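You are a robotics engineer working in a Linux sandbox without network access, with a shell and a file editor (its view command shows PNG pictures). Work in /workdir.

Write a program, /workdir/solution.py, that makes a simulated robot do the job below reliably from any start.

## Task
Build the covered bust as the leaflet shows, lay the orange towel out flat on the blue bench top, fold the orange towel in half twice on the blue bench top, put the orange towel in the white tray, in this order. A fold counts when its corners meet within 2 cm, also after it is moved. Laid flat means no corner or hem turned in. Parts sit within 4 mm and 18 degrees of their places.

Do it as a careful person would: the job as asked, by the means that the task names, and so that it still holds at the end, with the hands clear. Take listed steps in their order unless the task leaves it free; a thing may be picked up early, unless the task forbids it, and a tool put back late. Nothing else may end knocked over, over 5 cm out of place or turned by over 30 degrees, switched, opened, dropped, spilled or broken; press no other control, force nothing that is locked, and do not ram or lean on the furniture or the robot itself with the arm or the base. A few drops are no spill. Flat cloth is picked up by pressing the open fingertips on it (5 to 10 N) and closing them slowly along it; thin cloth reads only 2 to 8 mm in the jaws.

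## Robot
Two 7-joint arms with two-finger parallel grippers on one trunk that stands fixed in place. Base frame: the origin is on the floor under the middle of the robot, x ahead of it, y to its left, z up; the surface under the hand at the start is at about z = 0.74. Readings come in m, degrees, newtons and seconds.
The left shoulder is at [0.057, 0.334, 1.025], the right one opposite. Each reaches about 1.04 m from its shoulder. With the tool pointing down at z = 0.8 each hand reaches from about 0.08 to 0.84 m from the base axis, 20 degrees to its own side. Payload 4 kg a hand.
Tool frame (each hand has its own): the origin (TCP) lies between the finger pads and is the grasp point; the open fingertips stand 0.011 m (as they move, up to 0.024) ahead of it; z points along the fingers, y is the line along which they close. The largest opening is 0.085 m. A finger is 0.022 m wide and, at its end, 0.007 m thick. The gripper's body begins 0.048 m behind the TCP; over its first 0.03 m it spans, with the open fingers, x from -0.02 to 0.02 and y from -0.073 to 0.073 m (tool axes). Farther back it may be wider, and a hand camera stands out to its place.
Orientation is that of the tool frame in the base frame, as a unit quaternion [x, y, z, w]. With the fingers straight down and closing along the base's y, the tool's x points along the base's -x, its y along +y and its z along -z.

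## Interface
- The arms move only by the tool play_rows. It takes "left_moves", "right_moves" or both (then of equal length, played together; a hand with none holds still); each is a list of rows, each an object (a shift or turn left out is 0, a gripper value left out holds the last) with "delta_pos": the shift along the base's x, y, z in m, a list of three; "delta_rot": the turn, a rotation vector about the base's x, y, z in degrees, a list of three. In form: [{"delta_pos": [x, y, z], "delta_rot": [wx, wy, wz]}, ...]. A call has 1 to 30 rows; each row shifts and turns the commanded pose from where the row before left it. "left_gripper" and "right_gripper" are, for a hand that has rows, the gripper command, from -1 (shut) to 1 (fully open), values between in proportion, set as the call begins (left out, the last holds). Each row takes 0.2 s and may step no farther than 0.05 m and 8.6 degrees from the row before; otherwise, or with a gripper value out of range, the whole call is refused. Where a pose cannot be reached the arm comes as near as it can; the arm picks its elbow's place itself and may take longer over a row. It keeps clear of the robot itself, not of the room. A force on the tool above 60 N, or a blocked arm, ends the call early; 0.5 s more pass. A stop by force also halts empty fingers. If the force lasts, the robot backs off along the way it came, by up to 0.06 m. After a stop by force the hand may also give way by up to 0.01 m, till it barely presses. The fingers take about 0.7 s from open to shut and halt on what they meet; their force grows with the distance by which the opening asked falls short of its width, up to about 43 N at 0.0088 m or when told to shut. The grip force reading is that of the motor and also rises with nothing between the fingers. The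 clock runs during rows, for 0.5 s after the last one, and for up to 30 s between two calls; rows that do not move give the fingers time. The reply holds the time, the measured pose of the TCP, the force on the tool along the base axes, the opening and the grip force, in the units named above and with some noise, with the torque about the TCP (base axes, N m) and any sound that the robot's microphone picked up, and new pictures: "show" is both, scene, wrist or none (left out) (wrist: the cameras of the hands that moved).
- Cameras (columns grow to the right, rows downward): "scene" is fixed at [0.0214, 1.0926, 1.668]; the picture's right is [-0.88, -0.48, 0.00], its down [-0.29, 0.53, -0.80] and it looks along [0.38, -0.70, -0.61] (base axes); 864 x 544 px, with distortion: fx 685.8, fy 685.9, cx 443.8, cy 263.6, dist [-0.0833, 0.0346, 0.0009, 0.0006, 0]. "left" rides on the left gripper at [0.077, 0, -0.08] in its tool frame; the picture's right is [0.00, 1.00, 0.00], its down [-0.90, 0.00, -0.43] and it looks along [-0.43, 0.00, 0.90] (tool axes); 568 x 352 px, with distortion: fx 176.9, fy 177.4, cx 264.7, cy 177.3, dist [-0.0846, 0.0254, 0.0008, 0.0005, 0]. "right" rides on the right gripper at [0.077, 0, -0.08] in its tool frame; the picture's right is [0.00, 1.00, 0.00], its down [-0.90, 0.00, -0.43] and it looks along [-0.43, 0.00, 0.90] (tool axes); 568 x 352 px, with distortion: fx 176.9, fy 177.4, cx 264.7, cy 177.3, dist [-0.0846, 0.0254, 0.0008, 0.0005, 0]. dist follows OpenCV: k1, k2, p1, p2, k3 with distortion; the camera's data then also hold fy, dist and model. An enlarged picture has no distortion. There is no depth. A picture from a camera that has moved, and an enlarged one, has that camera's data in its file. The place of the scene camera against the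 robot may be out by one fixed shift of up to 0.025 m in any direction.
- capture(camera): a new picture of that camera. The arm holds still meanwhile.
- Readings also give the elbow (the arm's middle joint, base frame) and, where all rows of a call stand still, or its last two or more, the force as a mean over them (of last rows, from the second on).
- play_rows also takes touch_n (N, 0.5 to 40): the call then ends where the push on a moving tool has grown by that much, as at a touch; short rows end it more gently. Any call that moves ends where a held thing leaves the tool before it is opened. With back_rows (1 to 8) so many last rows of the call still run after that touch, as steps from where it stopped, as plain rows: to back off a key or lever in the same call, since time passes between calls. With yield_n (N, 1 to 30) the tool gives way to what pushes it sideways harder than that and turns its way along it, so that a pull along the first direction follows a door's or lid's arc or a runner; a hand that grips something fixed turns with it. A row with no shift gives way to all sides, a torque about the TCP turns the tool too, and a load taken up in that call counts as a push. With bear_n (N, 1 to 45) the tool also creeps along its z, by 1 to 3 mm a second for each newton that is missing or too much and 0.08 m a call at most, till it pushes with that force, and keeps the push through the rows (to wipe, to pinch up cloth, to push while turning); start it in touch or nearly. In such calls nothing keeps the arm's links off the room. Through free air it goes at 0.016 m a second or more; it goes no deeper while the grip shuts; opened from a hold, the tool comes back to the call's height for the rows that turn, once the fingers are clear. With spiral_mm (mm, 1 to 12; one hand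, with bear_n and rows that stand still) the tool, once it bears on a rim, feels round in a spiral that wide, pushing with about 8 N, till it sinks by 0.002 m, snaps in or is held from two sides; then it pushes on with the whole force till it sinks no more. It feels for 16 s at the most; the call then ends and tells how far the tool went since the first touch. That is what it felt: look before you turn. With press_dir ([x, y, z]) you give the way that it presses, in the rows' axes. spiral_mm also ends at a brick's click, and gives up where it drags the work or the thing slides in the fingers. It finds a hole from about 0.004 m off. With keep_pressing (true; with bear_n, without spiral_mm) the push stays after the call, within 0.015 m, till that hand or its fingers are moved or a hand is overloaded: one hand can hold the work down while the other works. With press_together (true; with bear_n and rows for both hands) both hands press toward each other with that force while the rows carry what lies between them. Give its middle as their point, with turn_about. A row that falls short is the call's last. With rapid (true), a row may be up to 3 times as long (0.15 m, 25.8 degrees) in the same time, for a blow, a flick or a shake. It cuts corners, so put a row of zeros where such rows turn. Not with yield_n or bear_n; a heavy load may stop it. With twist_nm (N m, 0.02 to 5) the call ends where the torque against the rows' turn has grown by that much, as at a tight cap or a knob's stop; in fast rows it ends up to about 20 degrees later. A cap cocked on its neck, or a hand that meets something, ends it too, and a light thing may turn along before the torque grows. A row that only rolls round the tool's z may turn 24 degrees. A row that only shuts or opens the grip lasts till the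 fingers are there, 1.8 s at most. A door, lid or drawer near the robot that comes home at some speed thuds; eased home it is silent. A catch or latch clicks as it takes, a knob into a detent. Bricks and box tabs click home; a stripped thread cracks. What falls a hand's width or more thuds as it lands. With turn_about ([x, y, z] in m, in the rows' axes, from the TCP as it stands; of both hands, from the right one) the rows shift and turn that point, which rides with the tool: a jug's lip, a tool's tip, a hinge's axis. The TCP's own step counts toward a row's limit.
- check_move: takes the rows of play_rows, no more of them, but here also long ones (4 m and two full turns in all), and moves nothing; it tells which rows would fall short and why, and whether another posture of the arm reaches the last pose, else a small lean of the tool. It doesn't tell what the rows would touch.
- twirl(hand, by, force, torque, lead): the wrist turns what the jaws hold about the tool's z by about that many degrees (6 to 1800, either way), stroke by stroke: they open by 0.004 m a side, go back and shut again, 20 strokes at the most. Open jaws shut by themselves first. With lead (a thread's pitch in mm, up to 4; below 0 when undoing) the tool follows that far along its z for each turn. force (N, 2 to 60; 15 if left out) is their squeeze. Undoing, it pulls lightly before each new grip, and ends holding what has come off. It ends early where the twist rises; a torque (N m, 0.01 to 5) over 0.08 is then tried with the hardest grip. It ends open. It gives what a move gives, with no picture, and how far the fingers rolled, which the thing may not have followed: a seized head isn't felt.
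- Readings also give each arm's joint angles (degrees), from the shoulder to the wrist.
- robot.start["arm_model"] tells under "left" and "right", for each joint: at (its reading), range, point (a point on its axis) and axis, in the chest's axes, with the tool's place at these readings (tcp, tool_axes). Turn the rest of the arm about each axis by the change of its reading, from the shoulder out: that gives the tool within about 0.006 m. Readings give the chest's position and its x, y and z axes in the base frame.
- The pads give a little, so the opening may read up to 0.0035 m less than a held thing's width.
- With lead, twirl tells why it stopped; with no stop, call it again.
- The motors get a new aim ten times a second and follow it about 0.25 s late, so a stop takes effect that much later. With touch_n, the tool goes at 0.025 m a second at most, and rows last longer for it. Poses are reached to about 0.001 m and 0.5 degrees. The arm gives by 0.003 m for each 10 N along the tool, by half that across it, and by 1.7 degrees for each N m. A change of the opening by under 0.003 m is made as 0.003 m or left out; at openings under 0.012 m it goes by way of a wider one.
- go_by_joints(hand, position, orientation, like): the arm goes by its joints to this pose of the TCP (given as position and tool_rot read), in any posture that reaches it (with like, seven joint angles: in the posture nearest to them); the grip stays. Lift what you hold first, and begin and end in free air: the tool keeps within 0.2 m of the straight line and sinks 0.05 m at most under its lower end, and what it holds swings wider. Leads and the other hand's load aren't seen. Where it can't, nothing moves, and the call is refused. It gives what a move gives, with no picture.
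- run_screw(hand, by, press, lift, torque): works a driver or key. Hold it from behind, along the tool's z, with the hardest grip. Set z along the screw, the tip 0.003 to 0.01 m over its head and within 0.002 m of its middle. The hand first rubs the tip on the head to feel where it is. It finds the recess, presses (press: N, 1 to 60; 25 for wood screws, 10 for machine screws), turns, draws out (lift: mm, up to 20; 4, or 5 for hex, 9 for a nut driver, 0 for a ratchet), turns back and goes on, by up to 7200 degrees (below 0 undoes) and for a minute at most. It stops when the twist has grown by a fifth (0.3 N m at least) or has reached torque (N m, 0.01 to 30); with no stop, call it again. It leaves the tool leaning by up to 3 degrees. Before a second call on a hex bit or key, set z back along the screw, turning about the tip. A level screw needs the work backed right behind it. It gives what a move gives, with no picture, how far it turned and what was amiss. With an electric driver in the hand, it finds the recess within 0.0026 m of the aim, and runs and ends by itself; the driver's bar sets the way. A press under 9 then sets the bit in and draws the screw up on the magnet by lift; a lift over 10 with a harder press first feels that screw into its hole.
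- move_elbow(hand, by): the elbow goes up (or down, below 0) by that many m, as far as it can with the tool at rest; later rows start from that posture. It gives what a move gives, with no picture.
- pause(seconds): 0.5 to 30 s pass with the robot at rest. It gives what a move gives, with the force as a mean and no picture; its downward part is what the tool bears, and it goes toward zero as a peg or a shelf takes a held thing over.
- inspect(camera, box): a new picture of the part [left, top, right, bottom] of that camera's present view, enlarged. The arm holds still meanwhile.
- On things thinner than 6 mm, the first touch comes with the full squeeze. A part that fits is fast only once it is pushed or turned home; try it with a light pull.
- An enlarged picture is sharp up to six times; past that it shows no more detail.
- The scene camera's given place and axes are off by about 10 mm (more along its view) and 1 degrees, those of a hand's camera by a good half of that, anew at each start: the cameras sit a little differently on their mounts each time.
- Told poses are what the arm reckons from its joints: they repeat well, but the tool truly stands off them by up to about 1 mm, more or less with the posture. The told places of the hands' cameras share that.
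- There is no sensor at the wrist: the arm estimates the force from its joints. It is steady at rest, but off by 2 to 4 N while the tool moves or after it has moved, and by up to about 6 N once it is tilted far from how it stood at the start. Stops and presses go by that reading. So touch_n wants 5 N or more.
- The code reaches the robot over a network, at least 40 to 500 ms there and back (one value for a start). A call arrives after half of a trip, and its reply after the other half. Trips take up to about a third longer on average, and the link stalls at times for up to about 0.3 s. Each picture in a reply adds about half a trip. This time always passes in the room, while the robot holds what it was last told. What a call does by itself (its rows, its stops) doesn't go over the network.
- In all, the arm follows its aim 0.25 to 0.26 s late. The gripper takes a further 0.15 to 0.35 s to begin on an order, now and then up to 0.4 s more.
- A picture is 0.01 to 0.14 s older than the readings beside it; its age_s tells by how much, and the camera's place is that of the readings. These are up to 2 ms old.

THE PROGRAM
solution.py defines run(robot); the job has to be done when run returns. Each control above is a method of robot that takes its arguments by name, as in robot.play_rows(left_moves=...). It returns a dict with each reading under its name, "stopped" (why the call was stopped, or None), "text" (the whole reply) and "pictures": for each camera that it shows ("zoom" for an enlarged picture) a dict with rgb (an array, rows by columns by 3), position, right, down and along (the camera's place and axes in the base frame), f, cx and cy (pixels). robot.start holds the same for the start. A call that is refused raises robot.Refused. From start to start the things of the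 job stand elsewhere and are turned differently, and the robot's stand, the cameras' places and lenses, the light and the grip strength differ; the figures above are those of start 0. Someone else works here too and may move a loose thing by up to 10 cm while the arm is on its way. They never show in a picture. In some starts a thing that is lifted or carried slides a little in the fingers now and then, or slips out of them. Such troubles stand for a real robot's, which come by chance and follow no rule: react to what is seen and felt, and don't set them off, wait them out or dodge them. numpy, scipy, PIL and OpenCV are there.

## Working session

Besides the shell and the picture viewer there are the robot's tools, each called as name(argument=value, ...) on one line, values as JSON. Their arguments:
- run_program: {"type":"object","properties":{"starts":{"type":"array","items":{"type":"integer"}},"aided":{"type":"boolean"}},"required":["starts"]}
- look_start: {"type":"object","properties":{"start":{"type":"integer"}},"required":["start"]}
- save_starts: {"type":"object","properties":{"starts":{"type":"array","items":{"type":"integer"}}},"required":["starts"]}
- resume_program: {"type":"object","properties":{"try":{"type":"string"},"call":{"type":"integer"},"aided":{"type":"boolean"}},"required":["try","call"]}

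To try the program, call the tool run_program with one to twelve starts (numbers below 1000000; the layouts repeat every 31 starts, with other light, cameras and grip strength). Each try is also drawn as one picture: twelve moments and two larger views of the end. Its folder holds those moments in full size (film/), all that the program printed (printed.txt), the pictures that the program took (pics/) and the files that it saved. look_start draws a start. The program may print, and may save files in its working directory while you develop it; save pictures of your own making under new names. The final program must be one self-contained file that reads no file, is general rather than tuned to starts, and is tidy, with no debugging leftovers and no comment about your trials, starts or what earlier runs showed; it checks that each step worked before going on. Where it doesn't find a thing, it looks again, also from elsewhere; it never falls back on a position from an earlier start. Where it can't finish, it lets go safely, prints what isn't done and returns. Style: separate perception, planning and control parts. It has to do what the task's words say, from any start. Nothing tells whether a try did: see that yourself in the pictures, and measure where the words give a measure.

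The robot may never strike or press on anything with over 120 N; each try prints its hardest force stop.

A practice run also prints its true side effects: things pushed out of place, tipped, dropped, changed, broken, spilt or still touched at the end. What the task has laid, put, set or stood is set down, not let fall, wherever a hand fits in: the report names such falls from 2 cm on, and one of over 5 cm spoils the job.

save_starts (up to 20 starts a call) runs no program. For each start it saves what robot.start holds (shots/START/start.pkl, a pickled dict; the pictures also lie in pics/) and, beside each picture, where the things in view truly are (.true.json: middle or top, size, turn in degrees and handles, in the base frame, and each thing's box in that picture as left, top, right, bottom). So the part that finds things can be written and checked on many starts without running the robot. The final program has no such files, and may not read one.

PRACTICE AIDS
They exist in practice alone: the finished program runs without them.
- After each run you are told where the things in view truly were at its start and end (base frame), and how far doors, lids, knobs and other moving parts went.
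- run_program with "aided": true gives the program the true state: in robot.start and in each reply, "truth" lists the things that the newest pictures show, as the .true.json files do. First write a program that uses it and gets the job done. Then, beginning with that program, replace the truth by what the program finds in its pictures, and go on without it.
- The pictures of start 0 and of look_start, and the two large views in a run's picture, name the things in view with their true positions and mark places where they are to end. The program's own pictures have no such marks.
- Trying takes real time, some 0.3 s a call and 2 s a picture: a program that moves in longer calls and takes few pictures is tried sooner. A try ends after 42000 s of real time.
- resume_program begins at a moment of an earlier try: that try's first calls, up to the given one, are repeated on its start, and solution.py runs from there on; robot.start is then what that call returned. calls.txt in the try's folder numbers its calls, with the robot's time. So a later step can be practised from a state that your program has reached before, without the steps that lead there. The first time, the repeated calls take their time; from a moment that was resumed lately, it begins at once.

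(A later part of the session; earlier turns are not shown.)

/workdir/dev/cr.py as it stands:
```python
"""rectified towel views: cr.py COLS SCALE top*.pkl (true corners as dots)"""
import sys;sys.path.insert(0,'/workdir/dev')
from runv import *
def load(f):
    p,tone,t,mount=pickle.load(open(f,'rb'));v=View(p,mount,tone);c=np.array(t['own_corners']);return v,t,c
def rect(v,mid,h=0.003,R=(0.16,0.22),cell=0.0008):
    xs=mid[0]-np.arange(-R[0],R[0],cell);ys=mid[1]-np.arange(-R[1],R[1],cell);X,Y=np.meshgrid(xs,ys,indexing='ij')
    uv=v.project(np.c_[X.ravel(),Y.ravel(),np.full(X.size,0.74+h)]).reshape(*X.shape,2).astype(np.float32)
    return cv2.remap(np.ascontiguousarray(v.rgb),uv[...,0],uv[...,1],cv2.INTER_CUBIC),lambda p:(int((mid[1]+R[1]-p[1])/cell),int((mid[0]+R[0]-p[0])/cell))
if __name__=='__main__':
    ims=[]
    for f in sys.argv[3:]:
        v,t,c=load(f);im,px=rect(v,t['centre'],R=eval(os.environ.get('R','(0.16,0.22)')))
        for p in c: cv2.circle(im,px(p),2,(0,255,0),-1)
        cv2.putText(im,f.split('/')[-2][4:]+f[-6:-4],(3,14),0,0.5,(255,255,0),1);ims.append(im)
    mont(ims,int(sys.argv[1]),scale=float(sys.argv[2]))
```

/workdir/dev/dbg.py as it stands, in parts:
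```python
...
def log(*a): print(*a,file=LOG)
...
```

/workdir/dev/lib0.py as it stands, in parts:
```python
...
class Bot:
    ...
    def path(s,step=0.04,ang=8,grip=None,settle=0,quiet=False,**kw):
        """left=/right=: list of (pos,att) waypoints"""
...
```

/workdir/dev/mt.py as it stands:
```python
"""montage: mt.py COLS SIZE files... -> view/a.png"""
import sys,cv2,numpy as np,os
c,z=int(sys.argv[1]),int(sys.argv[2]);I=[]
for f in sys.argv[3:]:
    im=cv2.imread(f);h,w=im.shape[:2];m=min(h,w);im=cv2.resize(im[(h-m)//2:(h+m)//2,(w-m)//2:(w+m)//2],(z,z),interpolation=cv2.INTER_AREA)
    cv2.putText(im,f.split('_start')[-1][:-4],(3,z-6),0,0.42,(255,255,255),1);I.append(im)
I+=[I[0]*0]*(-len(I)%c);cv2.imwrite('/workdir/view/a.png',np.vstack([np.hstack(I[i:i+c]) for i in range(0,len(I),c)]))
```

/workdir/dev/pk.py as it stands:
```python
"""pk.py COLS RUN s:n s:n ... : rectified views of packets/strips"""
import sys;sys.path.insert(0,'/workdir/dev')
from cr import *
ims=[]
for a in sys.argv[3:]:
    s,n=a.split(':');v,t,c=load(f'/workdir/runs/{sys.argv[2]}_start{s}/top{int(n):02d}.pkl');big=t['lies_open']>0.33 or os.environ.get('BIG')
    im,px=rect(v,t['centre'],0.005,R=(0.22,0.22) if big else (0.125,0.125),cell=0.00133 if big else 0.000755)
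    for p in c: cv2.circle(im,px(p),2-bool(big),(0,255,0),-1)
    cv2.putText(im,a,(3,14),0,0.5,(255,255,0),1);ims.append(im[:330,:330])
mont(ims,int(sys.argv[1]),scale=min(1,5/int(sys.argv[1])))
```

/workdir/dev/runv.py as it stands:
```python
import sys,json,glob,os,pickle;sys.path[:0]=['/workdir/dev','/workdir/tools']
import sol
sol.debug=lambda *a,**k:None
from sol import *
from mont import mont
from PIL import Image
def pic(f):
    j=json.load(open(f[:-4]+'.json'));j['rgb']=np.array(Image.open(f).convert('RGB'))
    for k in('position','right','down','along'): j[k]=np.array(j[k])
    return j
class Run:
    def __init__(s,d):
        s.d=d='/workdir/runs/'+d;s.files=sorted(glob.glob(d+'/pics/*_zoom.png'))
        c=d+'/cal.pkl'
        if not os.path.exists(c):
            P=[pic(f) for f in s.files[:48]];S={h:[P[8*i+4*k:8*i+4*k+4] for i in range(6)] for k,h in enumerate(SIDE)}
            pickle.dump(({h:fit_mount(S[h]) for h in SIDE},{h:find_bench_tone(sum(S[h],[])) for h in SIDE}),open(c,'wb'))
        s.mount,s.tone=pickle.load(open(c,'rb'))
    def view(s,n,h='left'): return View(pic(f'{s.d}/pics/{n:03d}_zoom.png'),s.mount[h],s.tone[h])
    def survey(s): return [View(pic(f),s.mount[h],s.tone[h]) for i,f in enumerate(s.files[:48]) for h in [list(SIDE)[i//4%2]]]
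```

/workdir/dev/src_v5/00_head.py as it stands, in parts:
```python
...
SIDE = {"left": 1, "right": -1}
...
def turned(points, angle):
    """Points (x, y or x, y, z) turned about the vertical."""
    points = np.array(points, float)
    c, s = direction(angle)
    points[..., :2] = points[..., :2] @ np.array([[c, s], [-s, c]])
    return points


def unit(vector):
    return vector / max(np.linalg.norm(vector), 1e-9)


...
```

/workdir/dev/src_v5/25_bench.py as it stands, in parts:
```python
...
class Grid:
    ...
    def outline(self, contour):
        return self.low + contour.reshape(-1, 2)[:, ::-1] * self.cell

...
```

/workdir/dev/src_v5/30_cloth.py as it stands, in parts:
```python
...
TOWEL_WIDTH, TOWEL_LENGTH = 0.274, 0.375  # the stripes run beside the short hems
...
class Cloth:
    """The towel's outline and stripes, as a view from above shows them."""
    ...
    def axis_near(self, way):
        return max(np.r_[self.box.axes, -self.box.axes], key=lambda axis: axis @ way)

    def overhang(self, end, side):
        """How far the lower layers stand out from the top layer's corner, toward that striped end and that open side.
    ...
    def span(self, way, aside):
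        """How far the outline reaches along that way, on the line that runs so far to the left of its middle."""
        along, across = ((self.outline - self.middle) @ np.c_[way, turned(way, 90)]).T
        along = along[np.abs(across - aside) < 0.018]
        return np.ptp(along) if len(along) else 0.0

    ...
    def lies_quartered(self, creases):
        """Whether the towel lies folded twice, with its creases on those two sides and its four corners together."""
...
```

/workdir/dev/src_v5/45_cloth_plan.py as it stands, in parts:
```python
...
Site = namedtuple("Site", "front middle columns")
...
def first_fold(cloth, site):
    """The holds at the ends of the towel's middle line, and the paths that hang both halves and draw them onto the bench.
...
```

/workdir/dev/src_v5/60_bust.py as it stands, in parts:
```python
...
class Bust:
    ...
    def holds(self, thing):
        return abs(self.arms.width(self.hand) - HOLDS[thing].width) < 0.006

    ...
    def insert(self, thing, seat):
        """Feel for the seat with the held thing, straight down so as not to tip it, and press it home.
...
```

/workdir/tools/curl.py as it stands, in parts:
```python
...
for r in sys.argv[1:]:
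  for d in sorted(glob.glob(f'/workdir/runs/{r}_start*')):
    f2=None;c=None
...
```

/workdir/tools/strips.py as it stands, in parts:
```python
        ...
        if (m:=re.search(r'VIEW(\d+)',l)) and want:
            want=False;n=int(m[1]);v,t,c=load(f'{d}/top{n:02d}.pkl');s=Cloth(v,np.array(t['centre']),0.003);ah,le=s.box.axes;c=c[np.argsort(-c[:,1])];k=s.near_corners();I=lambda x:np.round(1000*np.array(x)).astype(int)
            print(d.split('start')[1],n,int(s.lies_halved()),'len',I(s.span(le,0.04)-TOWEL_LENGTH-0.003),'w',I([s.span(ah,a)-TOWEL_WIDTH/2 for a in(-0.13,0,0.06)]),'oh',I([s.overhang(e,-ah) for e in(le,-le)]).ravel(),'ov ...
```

```bash
cd /workdir; cat dev/f1.py | head -20; ls runs/114_start66/s* runs/114_start64/s*F1*; grep -E "approach|SHORT|under" runs/114_start65/log.txt | cut -c1-200 | head -14; grep -h -B2 "joint 4" runs/114_start64/log.txt runs/114_start66/log.txt | cut -c1-170 | head -12
```

```text
import glob,cv2,numpy as np,sys,os,re
sys.path.insert(0,'/workdir/dev')
from cr import *
ims=[]
for f in sorted(glob.glob(f'/workdir/runs/{sys.argv[1]}_start*/s*F1pinch_*.png')):
    d,b=os.path.split(f);n=int(b[1:3]);h=b.split('_')[-1][:-4];s=d.split('start')[-1]
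    v,t,c=load(d+f'/top{n:02d}.pkl');cl=Cloth(v,np.array(t['centre']));holds,_=first_fold(cl,Site(0.3,0,np.zeros((0,4))))
    o=c[np.argsort(-SIDE[h]*c[:,1])[:2]];o=o[np.argsort(o[:,0])];u=unit((o[1]-o[0])[:2]);p=holds[h][0].spot-o[:,:2].mean(0)
    off=1000*p@u;ins=1000*abs(p@turned(u,90));L=1000*np.linalg.norm(o[1]-o[0])
    im=cv2.imread(f);H,W=im.shape[:2];m=min(H,W);im=cv2.resize(im[(H-m)//2:(H+m)//2,(W-m)//2:(W+m)//2],(200,200),interpolation=cv2.INTER_AREA)[10:170]
    if h=='right': im=im[:,::-1]
    im=np.ascontiguousarray(im);cv2.putText(im,f'{s}:{n}{h[0]} o{off:+.1f} i{ins:.0f} L{L:.0f}',(2,154),0,0.45,(255,255,255),1);ims.append((off,im))
I=[i for _,i in sorted(ims,key=lambda x:x[0])];c=7;I+=[I[0]*0]*(-len(I)%c);cv2.imwrite('/workdir/view/a.png',np.vstack([np.hstack(I[i:i+c]) for i in range(0,len(I),c)]))
runs/114_start64/s04_01_F1pinch_left.png
runs/114_start64/s04_02_F1pinch_right.png
runs/114_start64/s04_03_F1lift_left.png
runs/114_start64/s04_04_F1lift_right.png
runs/114_start64/s17_07_F1pinch_left.png
runs/114_start64/s17_08_F1pinch_right.png
runs/114_start64/s17_09_F1lift_left.png
runs/114_start64/s17_10_F1lift_right.png
runs/114_start66/s05_01_F1pinch_left.png
runs/114_start66/s05_02_F1pinch_right.png
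runs/114_start66/s05_03_F1lift_left.png
runs/114_start66/s05_04_F1lift_right.png
runs/114_start66/solution.py
runs/114_start66/state.pkl
#236 t430 approach [True, False, False] [41.5, 16.4, -19.9, 85.2, 14.8, 74.5, -63.4] | w 2.3 F [0.7, 0.9, 0.8] j7 54
#240 t445 under [-0.1  0.4  0.4] | w 2.3 F [0.6, 1.7, 2.4] j7 56
#277 t521 approach [True, False, False] [-29.0, 14.0, -11.3, 82.1, -0.3, 74.7, 18.4] | w 85.1 F [0.4, 0.4, 1.2] j7 91
#279 t531 under [ 0.5 -0.6  0. ] | w 85.1 F [1.1, 0.2, 0.8] j7 91
#663 t1328 approach [True, False, False] [-81.2, -29.7, -106.0, 83.4, -23.8, 79.2, -26.8] | w 2.3 F [1.5, 0.8, 2.3] j7 41
  SHORT right hand out of reach, approached as far as the arm can: row 12 (row 12: the arm would meet the robot's body; short by 0.011 m and 7.0 degrees)
  SHORT right hand out of reach, approached as far as the arm can: row 1 (row 1: the arm would meet the robot's body; short by 0.012 m and 8.0 degrees)
#666 t1338 under [  -3.5 -104.4  190.5] | w 2.3 F [1.1, 1.1, 1.9] j7 41
#672 t1346 approach [True, False, False] [-78.1, -35.9, -93.8, 83.9, -32.9, 83.0, -18.6] | w 2.3 F [1.6, 1.2, 1.7] j7 41
  SHORT right hand out of reach, approached as far as the arm can: row 12 (row 12: the arm would meet the robot's body; short by 0.008 m and 5.0 degrees)
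  SHORT right hand out of reach, approached as far as the arm can: row 1 (row 1: the arm would meet the robot's body; short by 0.012 m and 8.0 degrees)
#675 t1356 under [  -4.2 -101.2  190.5] | w 2.3 F [0.6, 0.6, 2.0] j7 41
#681 t1364 approach [True, False, False] [-78.3, -36.6, -92.8, 83.6, -33.9, 83.8, -17.9] | w 2.3 F [0.8, 0.7, 2.5] j7 41
  SHORT right hand out of reach, approached as far as the arm can: row 12 (row 12: the arm would meet the robot's body; short by 0.008 m and 5.0 degrees)
#193 t400 stretched 0.348 | w 2.4 F [-2.1, -3.6, -2.2] j7 50
#195 t408 laid inward [1. 0.] outward (1, 0) True | w 2.4 F [-2.0, -1.8, -2.1] j7 59
  SHORT left hand out of reach, approached as far as the arm can: row 4 (row 4: joint 4 at its end (1 is at the shoulder); short by 0.011 m and 0.0 degrees)
--
#422 t968 stretched 0.360 | w 2.4 F [0.1, -5.7, -1.9] j7 50
#424 t977 laid inward [-1.  0.] outward (1, 0) True | w 2.4 F [-3.2, -1.3, 1.6] j7 60
  SHORT left hand out of reach, approached as far as the arm can: row 1 (row 1: joint 4 at its end (1 is at the shoulder); short by 0.004 m and 0.0 degrees)
--
#491 t1125 stretched 0.350 | w 2.8 F [-0.5, -6.2, -2.4] j7 -118
#493 t1134 laid inward [-1.  0.] outward (1, 0) True | w 2.8 F [-2.4, -1.6, 0.4] j7 -124
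  SHORT left hand out of reach, approached as far as the arm can: row 3 (row 3: joint 4 at its end (1 is at the shoulder); short by 0.009 m and 0.0 degrees)
--
```

```bash
cd /workdir; cat > tools/insets.py <<'EOF'
import sys;sys.path.insert(0,'/workdir/dev')
from cr import *
import re,glob
for d in sorted(glob.glob(f'/workdir/runs/{sys.argv[1]}_start*')):
    want=False;out=[]
    for l in open(d+'/log.txt'):
        if m:=re.search(r'VIEW(\d+)',l): n=int(m[1])
        if 'FOLD 1' in l: want=True
        if 'pinched' in l and want:
            want=False;w=re.findall(r'\), ([\d.]+)\)',l);v,t,c=load(d+f'/top{n:02d}.pkl');cl=Cloth(v,np.array(t['centre']));holds,_=first_fold(cl,Site(0.3,0,np.zeros((0,4))));o=''
            for h,ww in zip(SIDE,w):
                k=c[np.argsort(-SIDE[h]*c[:,1])[:2]];k=k[np.argsort(k[:,0])];u=unit((k[1]-k[0])[:2]);p=holds[h][0].spot-k[:,:2].mean(0)
                e=cl.outline[np.abs((cl.outline-holds[h][0].spot)@u)<0.02];e=np.linalg.norm(e-holds[h][0].spot,axis=1).min()
                o+=f' {h[0]}{1000*abs(p@turned(u,90)):.0f}/{1000*e:.0f}={ww}'
            out.append(f'{n}:'+o)
    print(d.split('start')[1],' | '.join(out))
EOF
python3 tools/insets.py 114; python3 dev/mt.py 6 230 runs/114_start64/s17_0[79]* runs/114_start66/s05_0[13]* runs/114_start67/s*F1*left*
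```

```text
38 4: l10/10=2.3 r5/11=2.3
62 6: l9/9=2.8 r11/11=2.8 | 23: l10/11=2.8 r8/10=2.8
63 4: l9/10=2.4 r11/10=2.9
64 3: l13/10=2.4 r9/10=1.2 | 4: l10/14=2.4 r7/12=2.8 | 17: l11/11=2.4 r7/10=2.4
65 6: l11/10=2.3 r9/9=2.3 | 29: l5/12=2.3 r7/11=2.6
66 4: l7/10=0.0 r10/10=2.3 | 5: l6/11=2.0 r9/12=2.3 | 20: l10/10=0.4 r2/11=3.2 | 24: l9/10=0.0 r6/10=1.3
67 4: l10/11=2.7 r12/10=2.5
68 9: l8/11=2.5 r11/10=2.9 | 23: l9/11=2.9 r12/11=2.5 | 29: l8/10=2.2 r11/9=2.5
70 4: l9/10=0.0 r7/10=2.1 | 6: l10/10=2.8 r8/11=2.8
71 13: l7/9=2.7 r9/9=0.0 | 14: l8/12=2.4 r7/11=2.7
72 4: l7/10=2.8 r8/11=2.8 | 21: l11/11=2.8 r5/9=2.8 | 27: l11/9=2.8 r9/10=2.8
73 
```

View /workdir/view/a.png

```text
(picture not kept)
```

```bash
cd /workdir; cat > tools/packets.py <<'EOF'
import sys;sys.path.insert(0,'/workdir/dev')
from cr import *
import re,glob
for r in sys.argv[1:]:
 for d in sorted(glob.glob(f'/workdir/runs/{r}_start*')):
    tag=None
    for l in open(d+'/log.txt'):
        if 'FOLD 2' in l: tag='F2'
        if ' STOW' in l: tag='ST'
        if (m:=re.search(r'VIEW(\d+)',l)) and tag:
            n=int(m[1]);v,t,c=load(f'{d}/top{n:02d}.pkl');s=Cloth(v,np.array(t['centre']),0.007+0.004*(tag=='ST'));I=lambda x:np.round(1000*np.array(x)).astype(int)
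            cr=np.eye(2) if tag=='F2' else np.array([[0,-1.],[1,0]]);side,end=(-s.axis_near(w) for w in cr);te=np.sign(turned(side,90)@end)
            print(r,d.split('start')[1],n,tag,'ok' if s.lies_quartered(cr) else '--','true',I(np.linalg.norm(c[:,None]-c,axis=2).max()),'len',I([s.span(end,a)-TOWEL_LENGTH/2 for a in(-0.04,0.04)]),'w',I([s.span(side,0.065*te)-TOWEL_WIDTH/2,s.span(side,-0.06*te)-TOWEL_WIDTH/2]),'oh',I(s.overhang(end,side)));tag=None
EOF
python3 tools/packets.py 114 110; python3 dev/pk.py 5 114 62:11 64:9 65:11 38:10 72:29
```

```text
114 38 7 F2 ok true 7 len [-1 -1] w [3 7] oh [-1  7]
114 38 10 ST ok true 16 len [ 1 -4] w [6 1] oh [2 9]
114 62 8 F2 ok true 9 len [3 1] w [2 6] oh [-1  6]
114 62 11 ST -- true 18 len [3 3] w [15  3] oh [8 3]
114 62 26 F2 ok true 16 len [4 2] w [3 8] oh [-1  8]
114 62 29 ST ok true 10 len [3 0] w [2 1] oh [2 2]
114 63 6 F2 ok true 5 len [2 1] w [3 5] oh [-1  2]
114 63 9 ST ok true 11 len [ 4 -1] w [0 2] oh [1 3]
114 64 6 F2 ok true 14 len [1 2] w [2 6] oh [-3  6]
114 64 9 ST -- true 15 len [4 0] w [ 6 -1] oh [11  1]
114 65 8 F2 ok true 11 len [4 3] w [2 8] oh [-1  4]
114 65 11 ST -- true 21 len [3 1] w [12  2] oh [12  3]
114 67 6 F2 ok true 5 len [3 2] w [2 7] oh [-1  4]
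114 67 9 ST ok true 11 len [1 0] w [1 2] oh [-1  2]
114 70 9 F2 ok true 6 len [2 2] w [2 6] oh [0 4]
114 70 12 ST ok true 11 len [1 1] w [0 2] oh [-1  1]
114 71 16 F2 ok true 10 len [2 2] w [2 8] oh [-1  7]
114 71 19 ST ok true 15 len [8 2] w [3 1] oh [7 4]
114 72 29 F2 -- true 18 len [2 2] w [16  6] oh [-1  7]
110 1 4 ST -- true 17 len [5 1] w [8 1] oh [5 0]
```

View /workdir/view/a.png

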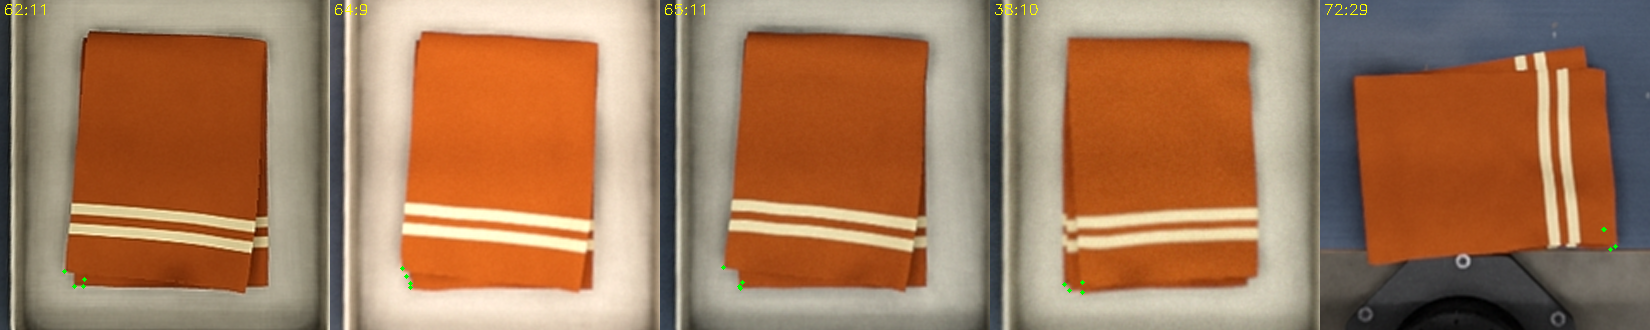

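```bash
cd /workdir; wc -l src/*; cat src/70_towel.py
```

```text
    71 src/00_head.py
   147 src/10_camera.py
   217 src/20_things.py
   115 src/25_bench.py
   195 src/30_cloth.py
   236 src/40_plan.py
   388 src/45_cloth_plan.py
   183 src/50_control.py
    82 src/55_work.py
   248 src/60_bust.py
   347 src/70_towel.py
    26 src/80_run.py
  2255 total
# ======================================================================================
# Job: the towel
# ======================================================================================

STEPS = 60


class Towel:
    """Lays the towel out flat, folds it twice and puts it in the tray."""

    def __init__(self, place):
        self.place, self.arms = place, place.arms
        edge = self.view_from_above(np.array([place.plan.rough_front() + 0.04, 0.05]))
        self.site = find_site(place.plan.front_edge(edge), place.obstacles())
        self.near = np.array([self.site.front + 0.22, self.site.middle])
        self.creases = None  # once the towel is folded twice: the ways from its middle to the first and the second crease
        self.held_side, self.dragged, self.missed, self.misses, self.poor_lays = None, set(), [], 0, 0
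        debug(f'site {self.site[:2]}')

    def fold_and_stow(self):
        """Look, and make the move that the towel is ready for. Where a fold has gone wrong, it is laid out anew."""
        for step in range(STEPS):
            if step % 10 == 0:
                self.find_tray()
            cloth = self.see()
            if self.creases is not None and cloth.lies_quartered(self.creases):
                debug('QUARTERED')
                if not self.place.plan.tray_holds(cloth.outline):
                    self.stow(cloth)
                elif self.corners_lie_low(cloth):
                    return
                else:
                    self.spread(cloth)
            elif not (cloth.lies_flat() and self.fold(cloth)):
                self.spread(cloth)
        raise Trouble("the towel did not come to lie as it should")

    def view_from_above(self, spot, distance=0.45, hand=None):
        """A view straight down on the spot. Unless the hand for it is given, the other one goes out of the way."""
        arms, target, paths = self.arms, at_height(spot, 0), {}
        movers, hand = [hand] if hand else SIDE, hand or ("left" if spot[1] > 0 else "right")
        outward = unit((target - SHOULDER[hand])[:2])
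        goals = [viewpoint(target, np.r_[SIDE[hand] * 180, [10, 0] + lean * outward], distance, 10) for lean in range(0, 45, 5)]
        goal = next((goal for goal in goals if reachable(hand, *goal)), goals[-1])
        for mover in movers:
            position, attitude = arms.waypoint(mover)
            paths[mover] = [leaned_to_reach(mover, np.r_[position[:2], max(position[2], 1.0)], attitude),
                            goal if mover == hand else HOME[mover]]
        arms.follow(paths, opening=FULL_OPENING, rest=1)
        return arms.look(hand, target, 0.48 * distance)

    def see(self):
        """The towel as it lies now."""
        height = 0.002 + 0.005 * (self.creases is not None) + 0.004 * self.place.plan.tray_holds(self.near)
        for distance in (0.45, 0.45, 0.55, 0.45):
            view = self.view_from_above(self.near, distance)
            cloth = Cloth(view, self.near, height)
            debug_view(view, cloth)
            if cloth.area > 0.006:
                self.near = (cloth.outline.min(axis=0) + cloth.outline.max(axis=0)) / 2
                if cloth.whole:
                    return cloth
            else:
                self.place.survey(SURVEY[:3])
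                if self.place.plan.towel.any():
                    self.near = np.median(self.place.plan.grid.spots(self.place.plan.towel), axis=0)
        if cloth.area <= 0.006:
            raise Trouble("the towel was not found")
        return cloth

    def corners_lie_low(self, packet):
        spot = packet.middle - 0.06 * self.creases[0]
        self.arms.go("right", *low_viewpoint(spot), rest=1)
        view = self.arms.look("right", at_height(spot, 0), 0.14)
        debug_view(view, Cloth(view, packet.middle, packet.height))
        debug(f'corner height {1000 * packet.corner_height(self.creases, view):.0f}')
        return packet.corner_height(self.creases, view) < 0.03

    def holding(self, hands):
        return all(0.0008 < self.arms.width(hand) < 0.02 for hand in hands)

    def come_down(self, cloth, holds):
        """Bring the open fingers to the cloth. False, with the hands still clear, if it has been moved meanwhile."""
        arms, paths = self.arms, approaches(holds)
        hand, (pinch, _) = next(iter(holds.items()))
        arms.make_way(paths)
        if not arms.follow({hand: path[:2] for hand, path in paths.items()}, opening=pinch.opening, rest=1):
            debug('hover short')
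            arms.go_home()
            return False
        if not cloth.still_at(arms.look(hand, at_height(pinch.spot, 0), 0.06), pinch.spot):
            debug('towel moved')
            return False
        return arms.follow({hand: path[2:] for hand, path in paths.items()}, step=0.014)

    def take(self, cloth, holds):
        """Pinch the towel. False, with the hands clear again, if they did not catch it."""
        arms, pinches = self.arms, {hand: pinch for hand, (pinch, _) in holds.items()}
        if not self.come_down(cloth, holds):
            self.missed += [pinch.spot for pinch in pinches.values()]
            return False
        arms.pinch(pinches)
        debug(f'pinched {[(hand, holds[hand][1][1], round(1000 * arms.width(hand), 1)) for hand in holds]}')
        empty = [pinch.spot for hand, pinch in pinches.items() if arms.width(hand) <= 0.0014]
        self.misses = self.misses + 1 if empty else 0
        if empty:
            self.missed += empty
            arms.unpinch(holds, next(iter(pinches.values())).opening)
        return not empty

    def worth_trying(self, pinch, tries=1):
        apart = 0.012 * np.clip(self.misses, 1, 4)
        return on_the_bench(pinch, self.site) and sum(np.linalg.norm(pinch.spot - spot) < apart for spot in self.missed[-6:]) < tries

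    def take_by_faces(self, slant, thickness):
        """Scoop up the overhanging towel and close the right hand on it. False, with the hand clear, if it caught too little."""
        arms, paths = self.arms, edge_approaches(slant)
        path = next((path for path in paths if arms.can_follow({"right": path})), paths[0])
        debug(f'approach {[path is other for other in paths]} {arms.reading["right_joint angles"]}')
        if arms.follow({"right": path[:3]}, opening=EDGE_OPENING) or arms.follow({"right": path[1:3]}):
            arms.follow({"right": path[3:]}, step=0.012, touch_n=8)
        debug(f'under {1000 * (arms.position("right") - path[-1][0])}')
        if np.linalg.norm(arms.position("right") - path[-1][0]) < 0.006:
            for offset, height, opening in (([0.003, 0.005], -0.013, 0.043), ([0.001, 0.003], -0.006, 0.027),
                                            ([0, 0], 0, 0.012), ([0, 0], 0.002, 0)):
                arms.go("right", *pad_at(slant._replace(spot=slant.spot + offset), height, opening), step=0.008, opening=opening,
                        rest=1 if opening else 3)
            debug(f'by faces {1000 * arms.width("right"):.1f}')
            debug_shot('faces', 'right')
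            if arms.width("right") > thickness:
                return True
            arms.go("right", *path[-1], step=0.008, opening=EDGE_OPENING, rest=3)
        if arms.position("right")[2] < BENCH_Z + 0.1:
            arms.follow({"right": path[-2::-1]}, step=0.02)
        return False

    def slip_out(self, slant):
        """Open the right hand a little and draw its lower finger out from between the towel's layers."""
        opening = 0.012
        self.arms.go("right", *pad_at(slant, 0.015, opening), step=0.005, opening=opening, rest=2)
        self.arms.follow({"right": [pad_at(backed_off(slant, back), height, opening)
                                    for back, height in ((0.025, 0.019), (0.036, 0.035), (0.04, 0.085))]}, step=0.008)

    def let_go(self, hands, outward=(0, 0), stroke=0.012):
        """Open so that the inner fingers stay, stroke the pinched fold outward as far as there is room, and rise."""
        arms, opening, outward = self.arms, 0.024, np.array(outward)
        starts = {hand: arms.waypoint(hand) for hand in hands}
        stroke = next((length for length in np.arange(stroke, 0, -0.004) if all(
            clearance(shifted(start, length * outward), hand_balls(opening), self.site.columns) > 0.005 for start in starts.values())), 0)
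        arms.follow({hand: [shifted(start, min(opening / 2, stroke) * outward)] for hand, start in starts.items()},
                    step=0.008, opening=opening, rest=2)
        arms.follow({hand: [raised(shifted(start, stroke * outward), by) for by in (0, 0.06)] for hand, start in starts.items()},
                    step=0.009)

    def laid_anew(self, near, held_side=None):
        self.near, self.held_side, self.dragged, self.missed = near, held_side, set(), []

    def trail(self, hand, middle):
        """Hang the towel from the hand and lay it across the bench. The other hand goes out of the way first."""
        arms = self.arms
        paths = {hand: trailing_path(hand, arms.waypoint(hand), middle, self.site)}
        arms.make_way(paths)
        done = arms.follow(paths, step=0.022, turn=6)
        debug(f'trailed {hand} {done} {arms.width(hand)}')
        self.laid_anew(arms.position(hand)[:2] - [0, SIDE[hand] * 0.2 * done])
        self.let_go([hand], (0, SIDE[hand]), STROKE)

    def give_up_hold(self):
        """Lay down whatever the hands still hold."""
        holder = max(SIDE, key=lambda hand: self.holding([hand]))
        debug(f'give up {[self.arms.width(hand) for hand in SIDE]}')
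        if self.holding([holder]):
            self.arms.grip(SIDE.keys() - {holder}, PINCH_OPENING, rest=3)
            self.trail(holder, self.arms.position(holder)[:2])

    def stretch(self):
        """Draw the hands apart until the cloth between them is taut. Returns the span just short of that."""
        arms, step = self.arms, 0.008
        arms.grip(SIDE, 0, rest=3)
        slack = arms.tension()
        while self.holding(SIDE):
            span = np.linalg.norm(arms.position("left") - arms.position("right"))
            if span > 1.04 * TOWEL_LENGTH or arms.tension() - slack > 5:
                debug(f'stretched {span:.3f}')
                return span - step
            arms.follow({hand: [shifted(arms.waypoint(hand), [0, side * step / 2])] for hand, side in SIDE.items()}, rest=2)
        return np.inf

    def lay(self, span, inward, short):
        """Lay the sheet that hangs between the hands, with its long side across the bench."""
        arms, site = self.arms, self.site
        paths, outward, held_side = forward_paths(site, span, arms.yaw), (1, 0), 2
        for sideways, way in sideways_paths(site, span, arms.yaw, inward) if short and span < 0.8 * TOWEL_LENGTH else ():
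            if arms.can_follow(sideways):
                paths, outward, held_side = sideways, (0, way), 2 + way
                break
        arms.follow(paths, step=0.022, turn=6)
        down = all(arms.position(hand)[2] < BENCH_Z + 0.07 and arms.position(hand)[0] > site.front for hand in SIDE)
        debug(f'laid inward {inward} outward {outward} {down}')
        if down:
            self.let_go(SIDE, outward, STROKE)
            self.laid_anew(np.array([site.front + 0.18, site.middle]), held_side)
        return down

    def lay_by_hem(self, cloth, pinches, short):
        """Take the towel at both ends of a hem and lay it. False if the arms cannot do that."""
        arms = self.arms
        for holds, paths in islice(two_hand_holds(pinches, self.site), 20):
            if arms.can_follow({hand: path[::3] + paths[hand] for hand, path in approaches(holds).items()}):
                break
        else:
            return False
        if self.take(cloth, holds):
            span = self.stretch() if arms.follow(paths, step=0.025, turn=6) else np.inf
            pinch, (_, attitude) = holds["left"]
            if not (span < TOWEL_LENGTH and self.lay(span, turned(pinch.inward, arms.yaw["left"] - attitude[0]), short)):
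                self.give_up_hold()
        return True

    def lay_by_corner(self, cloth):
        """Hang the towel from one hand and lay it, so that its corners come to show."""
        pinches = [(worth, pinch) for worth, pinch in lone_pinches(cloth, 0.012 * np.clip(self.misses - 1, 0, 3)) if self.worth_trying(pinch)]
        for holds in one_hand_holds(pinches, self.site)[:12]:
            if self.arms.can_follow(approaches(holds)):
                if self.take(cloth, holds):
                    self.trail(*holds, cloth.middle)
                return

    def smooth(self, cloth):
        """Drag the open towel so that a hem or corner that lies under it rolls out. False if no such drag is left."""
        side, drags = smoothing_drag(cloth, self.site, self.held_side, self.dragged) or (None, None)
        if side is None or len(self.dragged) >= 2:
            return False
        holds = {hand: (Pinch(start[0][:2], opening=0.012), start) for hand, (start, _) in drags.items()}
        self.dragged.add(side)
        if self.come_down(cloth, holds):
            self.arms.drag({hand: (shift, 0) for hand, (_, shift) in drags.items()}, 0.012, 5)
            debug(f'dragged from side {side} {[1000 * shift for _, shift in drags.values()]}')
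        return True

    def spread(self, cloth):
        """One move toward a flat towel: tidy it if it lies open, else lay it by a hem whose ends show, or by a corner."""
        if cloth.lies_open() and cloth.quadrilateral[1] < 0.018 and self.smooth(cloth):
            return
        self.poor_lays = 0 if cloth.lies_open() else self.poor_lays + 1
        pairs = [pair for pair in (long_side_pinches if cloth.lies_open() else hem_pinches)(cloth)
                 if pair[0] > 0.15 and all(map(self.worth_trying, pair[1]))]
        pairs.sort(key=lambda pair: 0.5 * (pair[1][0].spot[0] + pair[1][1].spot[0]) - pair[0])
        debug(f'pairs {[(round(float(odds), 2), np.round(1000 * np.r_[p[0].spot, p[1].spot]).astype(int).tolist(), int(s)) for odds, p, s in pairs[:2]]}')
        if self.poor_lays > 3 or self.misses > 2 or not any(self.lay_by_hem(cloth, *pair[1:]) for pair in pairs):
            self.lay_by_corner(cloth)
            self.poor_lays = 0
        self.creases = None

    def fold(self, cloth):
        """One try at both folds. False if the towel lies where the hands cannot make them."""
        arms, site = self.arms, folding_site(self.site, self.place.plan.tray)
        holds, paths = first_fold(cloth, site)
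        if not (workable({hand: path[2:] for hand, path in approaches(holds).items()}, site)
                and all(self.worth_trying(pinch, 2) for pinch, _ in holds.values())):
            debug('fold not workable')
            return False
        debug('FOLD 1')
        if not self.take(cloth, holds):
            return True
        debug_shot('F1pinch', *SIDE)
        debug_lift(paths)
        if not (arms.follow({hand: path[:3] for hand, path in paths.items()}, step=0.02, turn=6, rest=2)
                and arms.follow({hand: path[3:] for hand, path in paths.items()}, step=0.015)):
            self.give_up_hold()
            return True
        self.let_go(["right"], (1, 0))
        self.laid_anew(np.array([site.front + 0.05, site.middle - 0.02]))
        self.poor_lays = 3  # no hem of a folded towel is worth laying it by
        if not self.fold_over(site):
            arms.go("right", *HOME["right"])
            arms.shift("left", [0.06, 0, 0], step=0.015)
            self.let_go(["left"], (1, 0))
        return True

    def fold_over(self, site):
        """Turn the left half of the halved towel, whose crease the left hand still holds. False if that is not begun."""
        arms = self.arms
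        for _ in range(4):
            view = self.view_from_above(self.near, 0.42, "right")
            strip = Cloth(view, self.near, 0.003)
            debug_view(view, strip)
            if not (self.holding(["left"]) and strip.lies_halved()):
                return False
            start, end, paths = second_fold(strip, arms.waypoint("left"), site)
            excess = site.front - OVERHANG - strip.nearest_x(start.spot[1])
            debug(f'HALVED excess {1000 * excess:.0f} {1000 * strip.tips[:2].ravel()}')
            if excess < -0.008:
                return False
            if excess > 0.005:
                arms.shift("left", [excess, 0, 0], step=0.01)
            elif self.take_by_faces(start, TWO_LAYERS):
                debug('FOLD 2')
                if not arms.follow(paths, step=0.015, turn=6):
                    arms.follow({hand: path[-1:] for hand, path in paths.items()}, step=0.015, turn=6)
                debug(f'flipped {tw()}')
                self.let_go(["left"], strip.box.axes[0])
                debug(f'left off {tw()}')
                arms.follow({"left": [raised(arms.waypoint("left"), 0.1), (HOME["left"][0], [arms.yaw["left"]])]})
                self.slip_out(end)
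                self.near, self.creases = end.spot + [0.06, 0.07], strip.box.axes
                return True
        return False

    def stow(self, packet):
        """One move toward the tray: slide the folded towel to overhang the bench's edge, or take it from there."""
        arms, plan = self.arms, self.place.plan
        site = folding_site(self.site, plan.tray)
        if plan.tray_holds(packet.middle):
            self.find_tray()
            slide = slide_to(packet, self.place.plan.tray[:2], 0, site)
        else:
            slide = slide_to_edge(packet, self.creases[1], site)
        if slide is not None:
            press, shift, turn = slide
            debug(f'SLIDE {1000 * shift} {turn:.0f}')
            if self.come_down(packet, {"right": (Pinch(press[0][:2], opening=0.06), press)}):
                arms.drag({"right": (shift, turn)}, 0.06, 9)
                self.near, self.creases = arms.position("right")[:2], turned(self.creases, turn)
            return
        self.find_tray()
        tray = self.place.plan.tray
        start, path = stowing(packet, tray, site)
        debug('STOW')
        if self.take_by_faces(start, FOUR_LAYERS):
            if arms.follow({"right": path}, step=0.015, turn=6):
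                self.let_go(["right"], direction(tray[2]), STROKE)
            else:
                arms.set_down()
            self.near, self.creases = tray[:2], -self.creases
            arms.go_home()

    def find_tray(self):
        plan = self.place.plan
        if plan.tray is None or not plan.find_tray([self.view_from_above(plan.tray[:2])], 0.03):
            debug('tray not seen')
            self.place.survey()
        if self.place.plan.tray is None:
            raise Trouble("the tray was not found")
        debug(f'tray {self.place.plan.tray * [1000, 1000, 1]} {TRUTH["white tray"]["centre"]}')
        self.site = find_site(self.site.front, self.place.obstacles())
```

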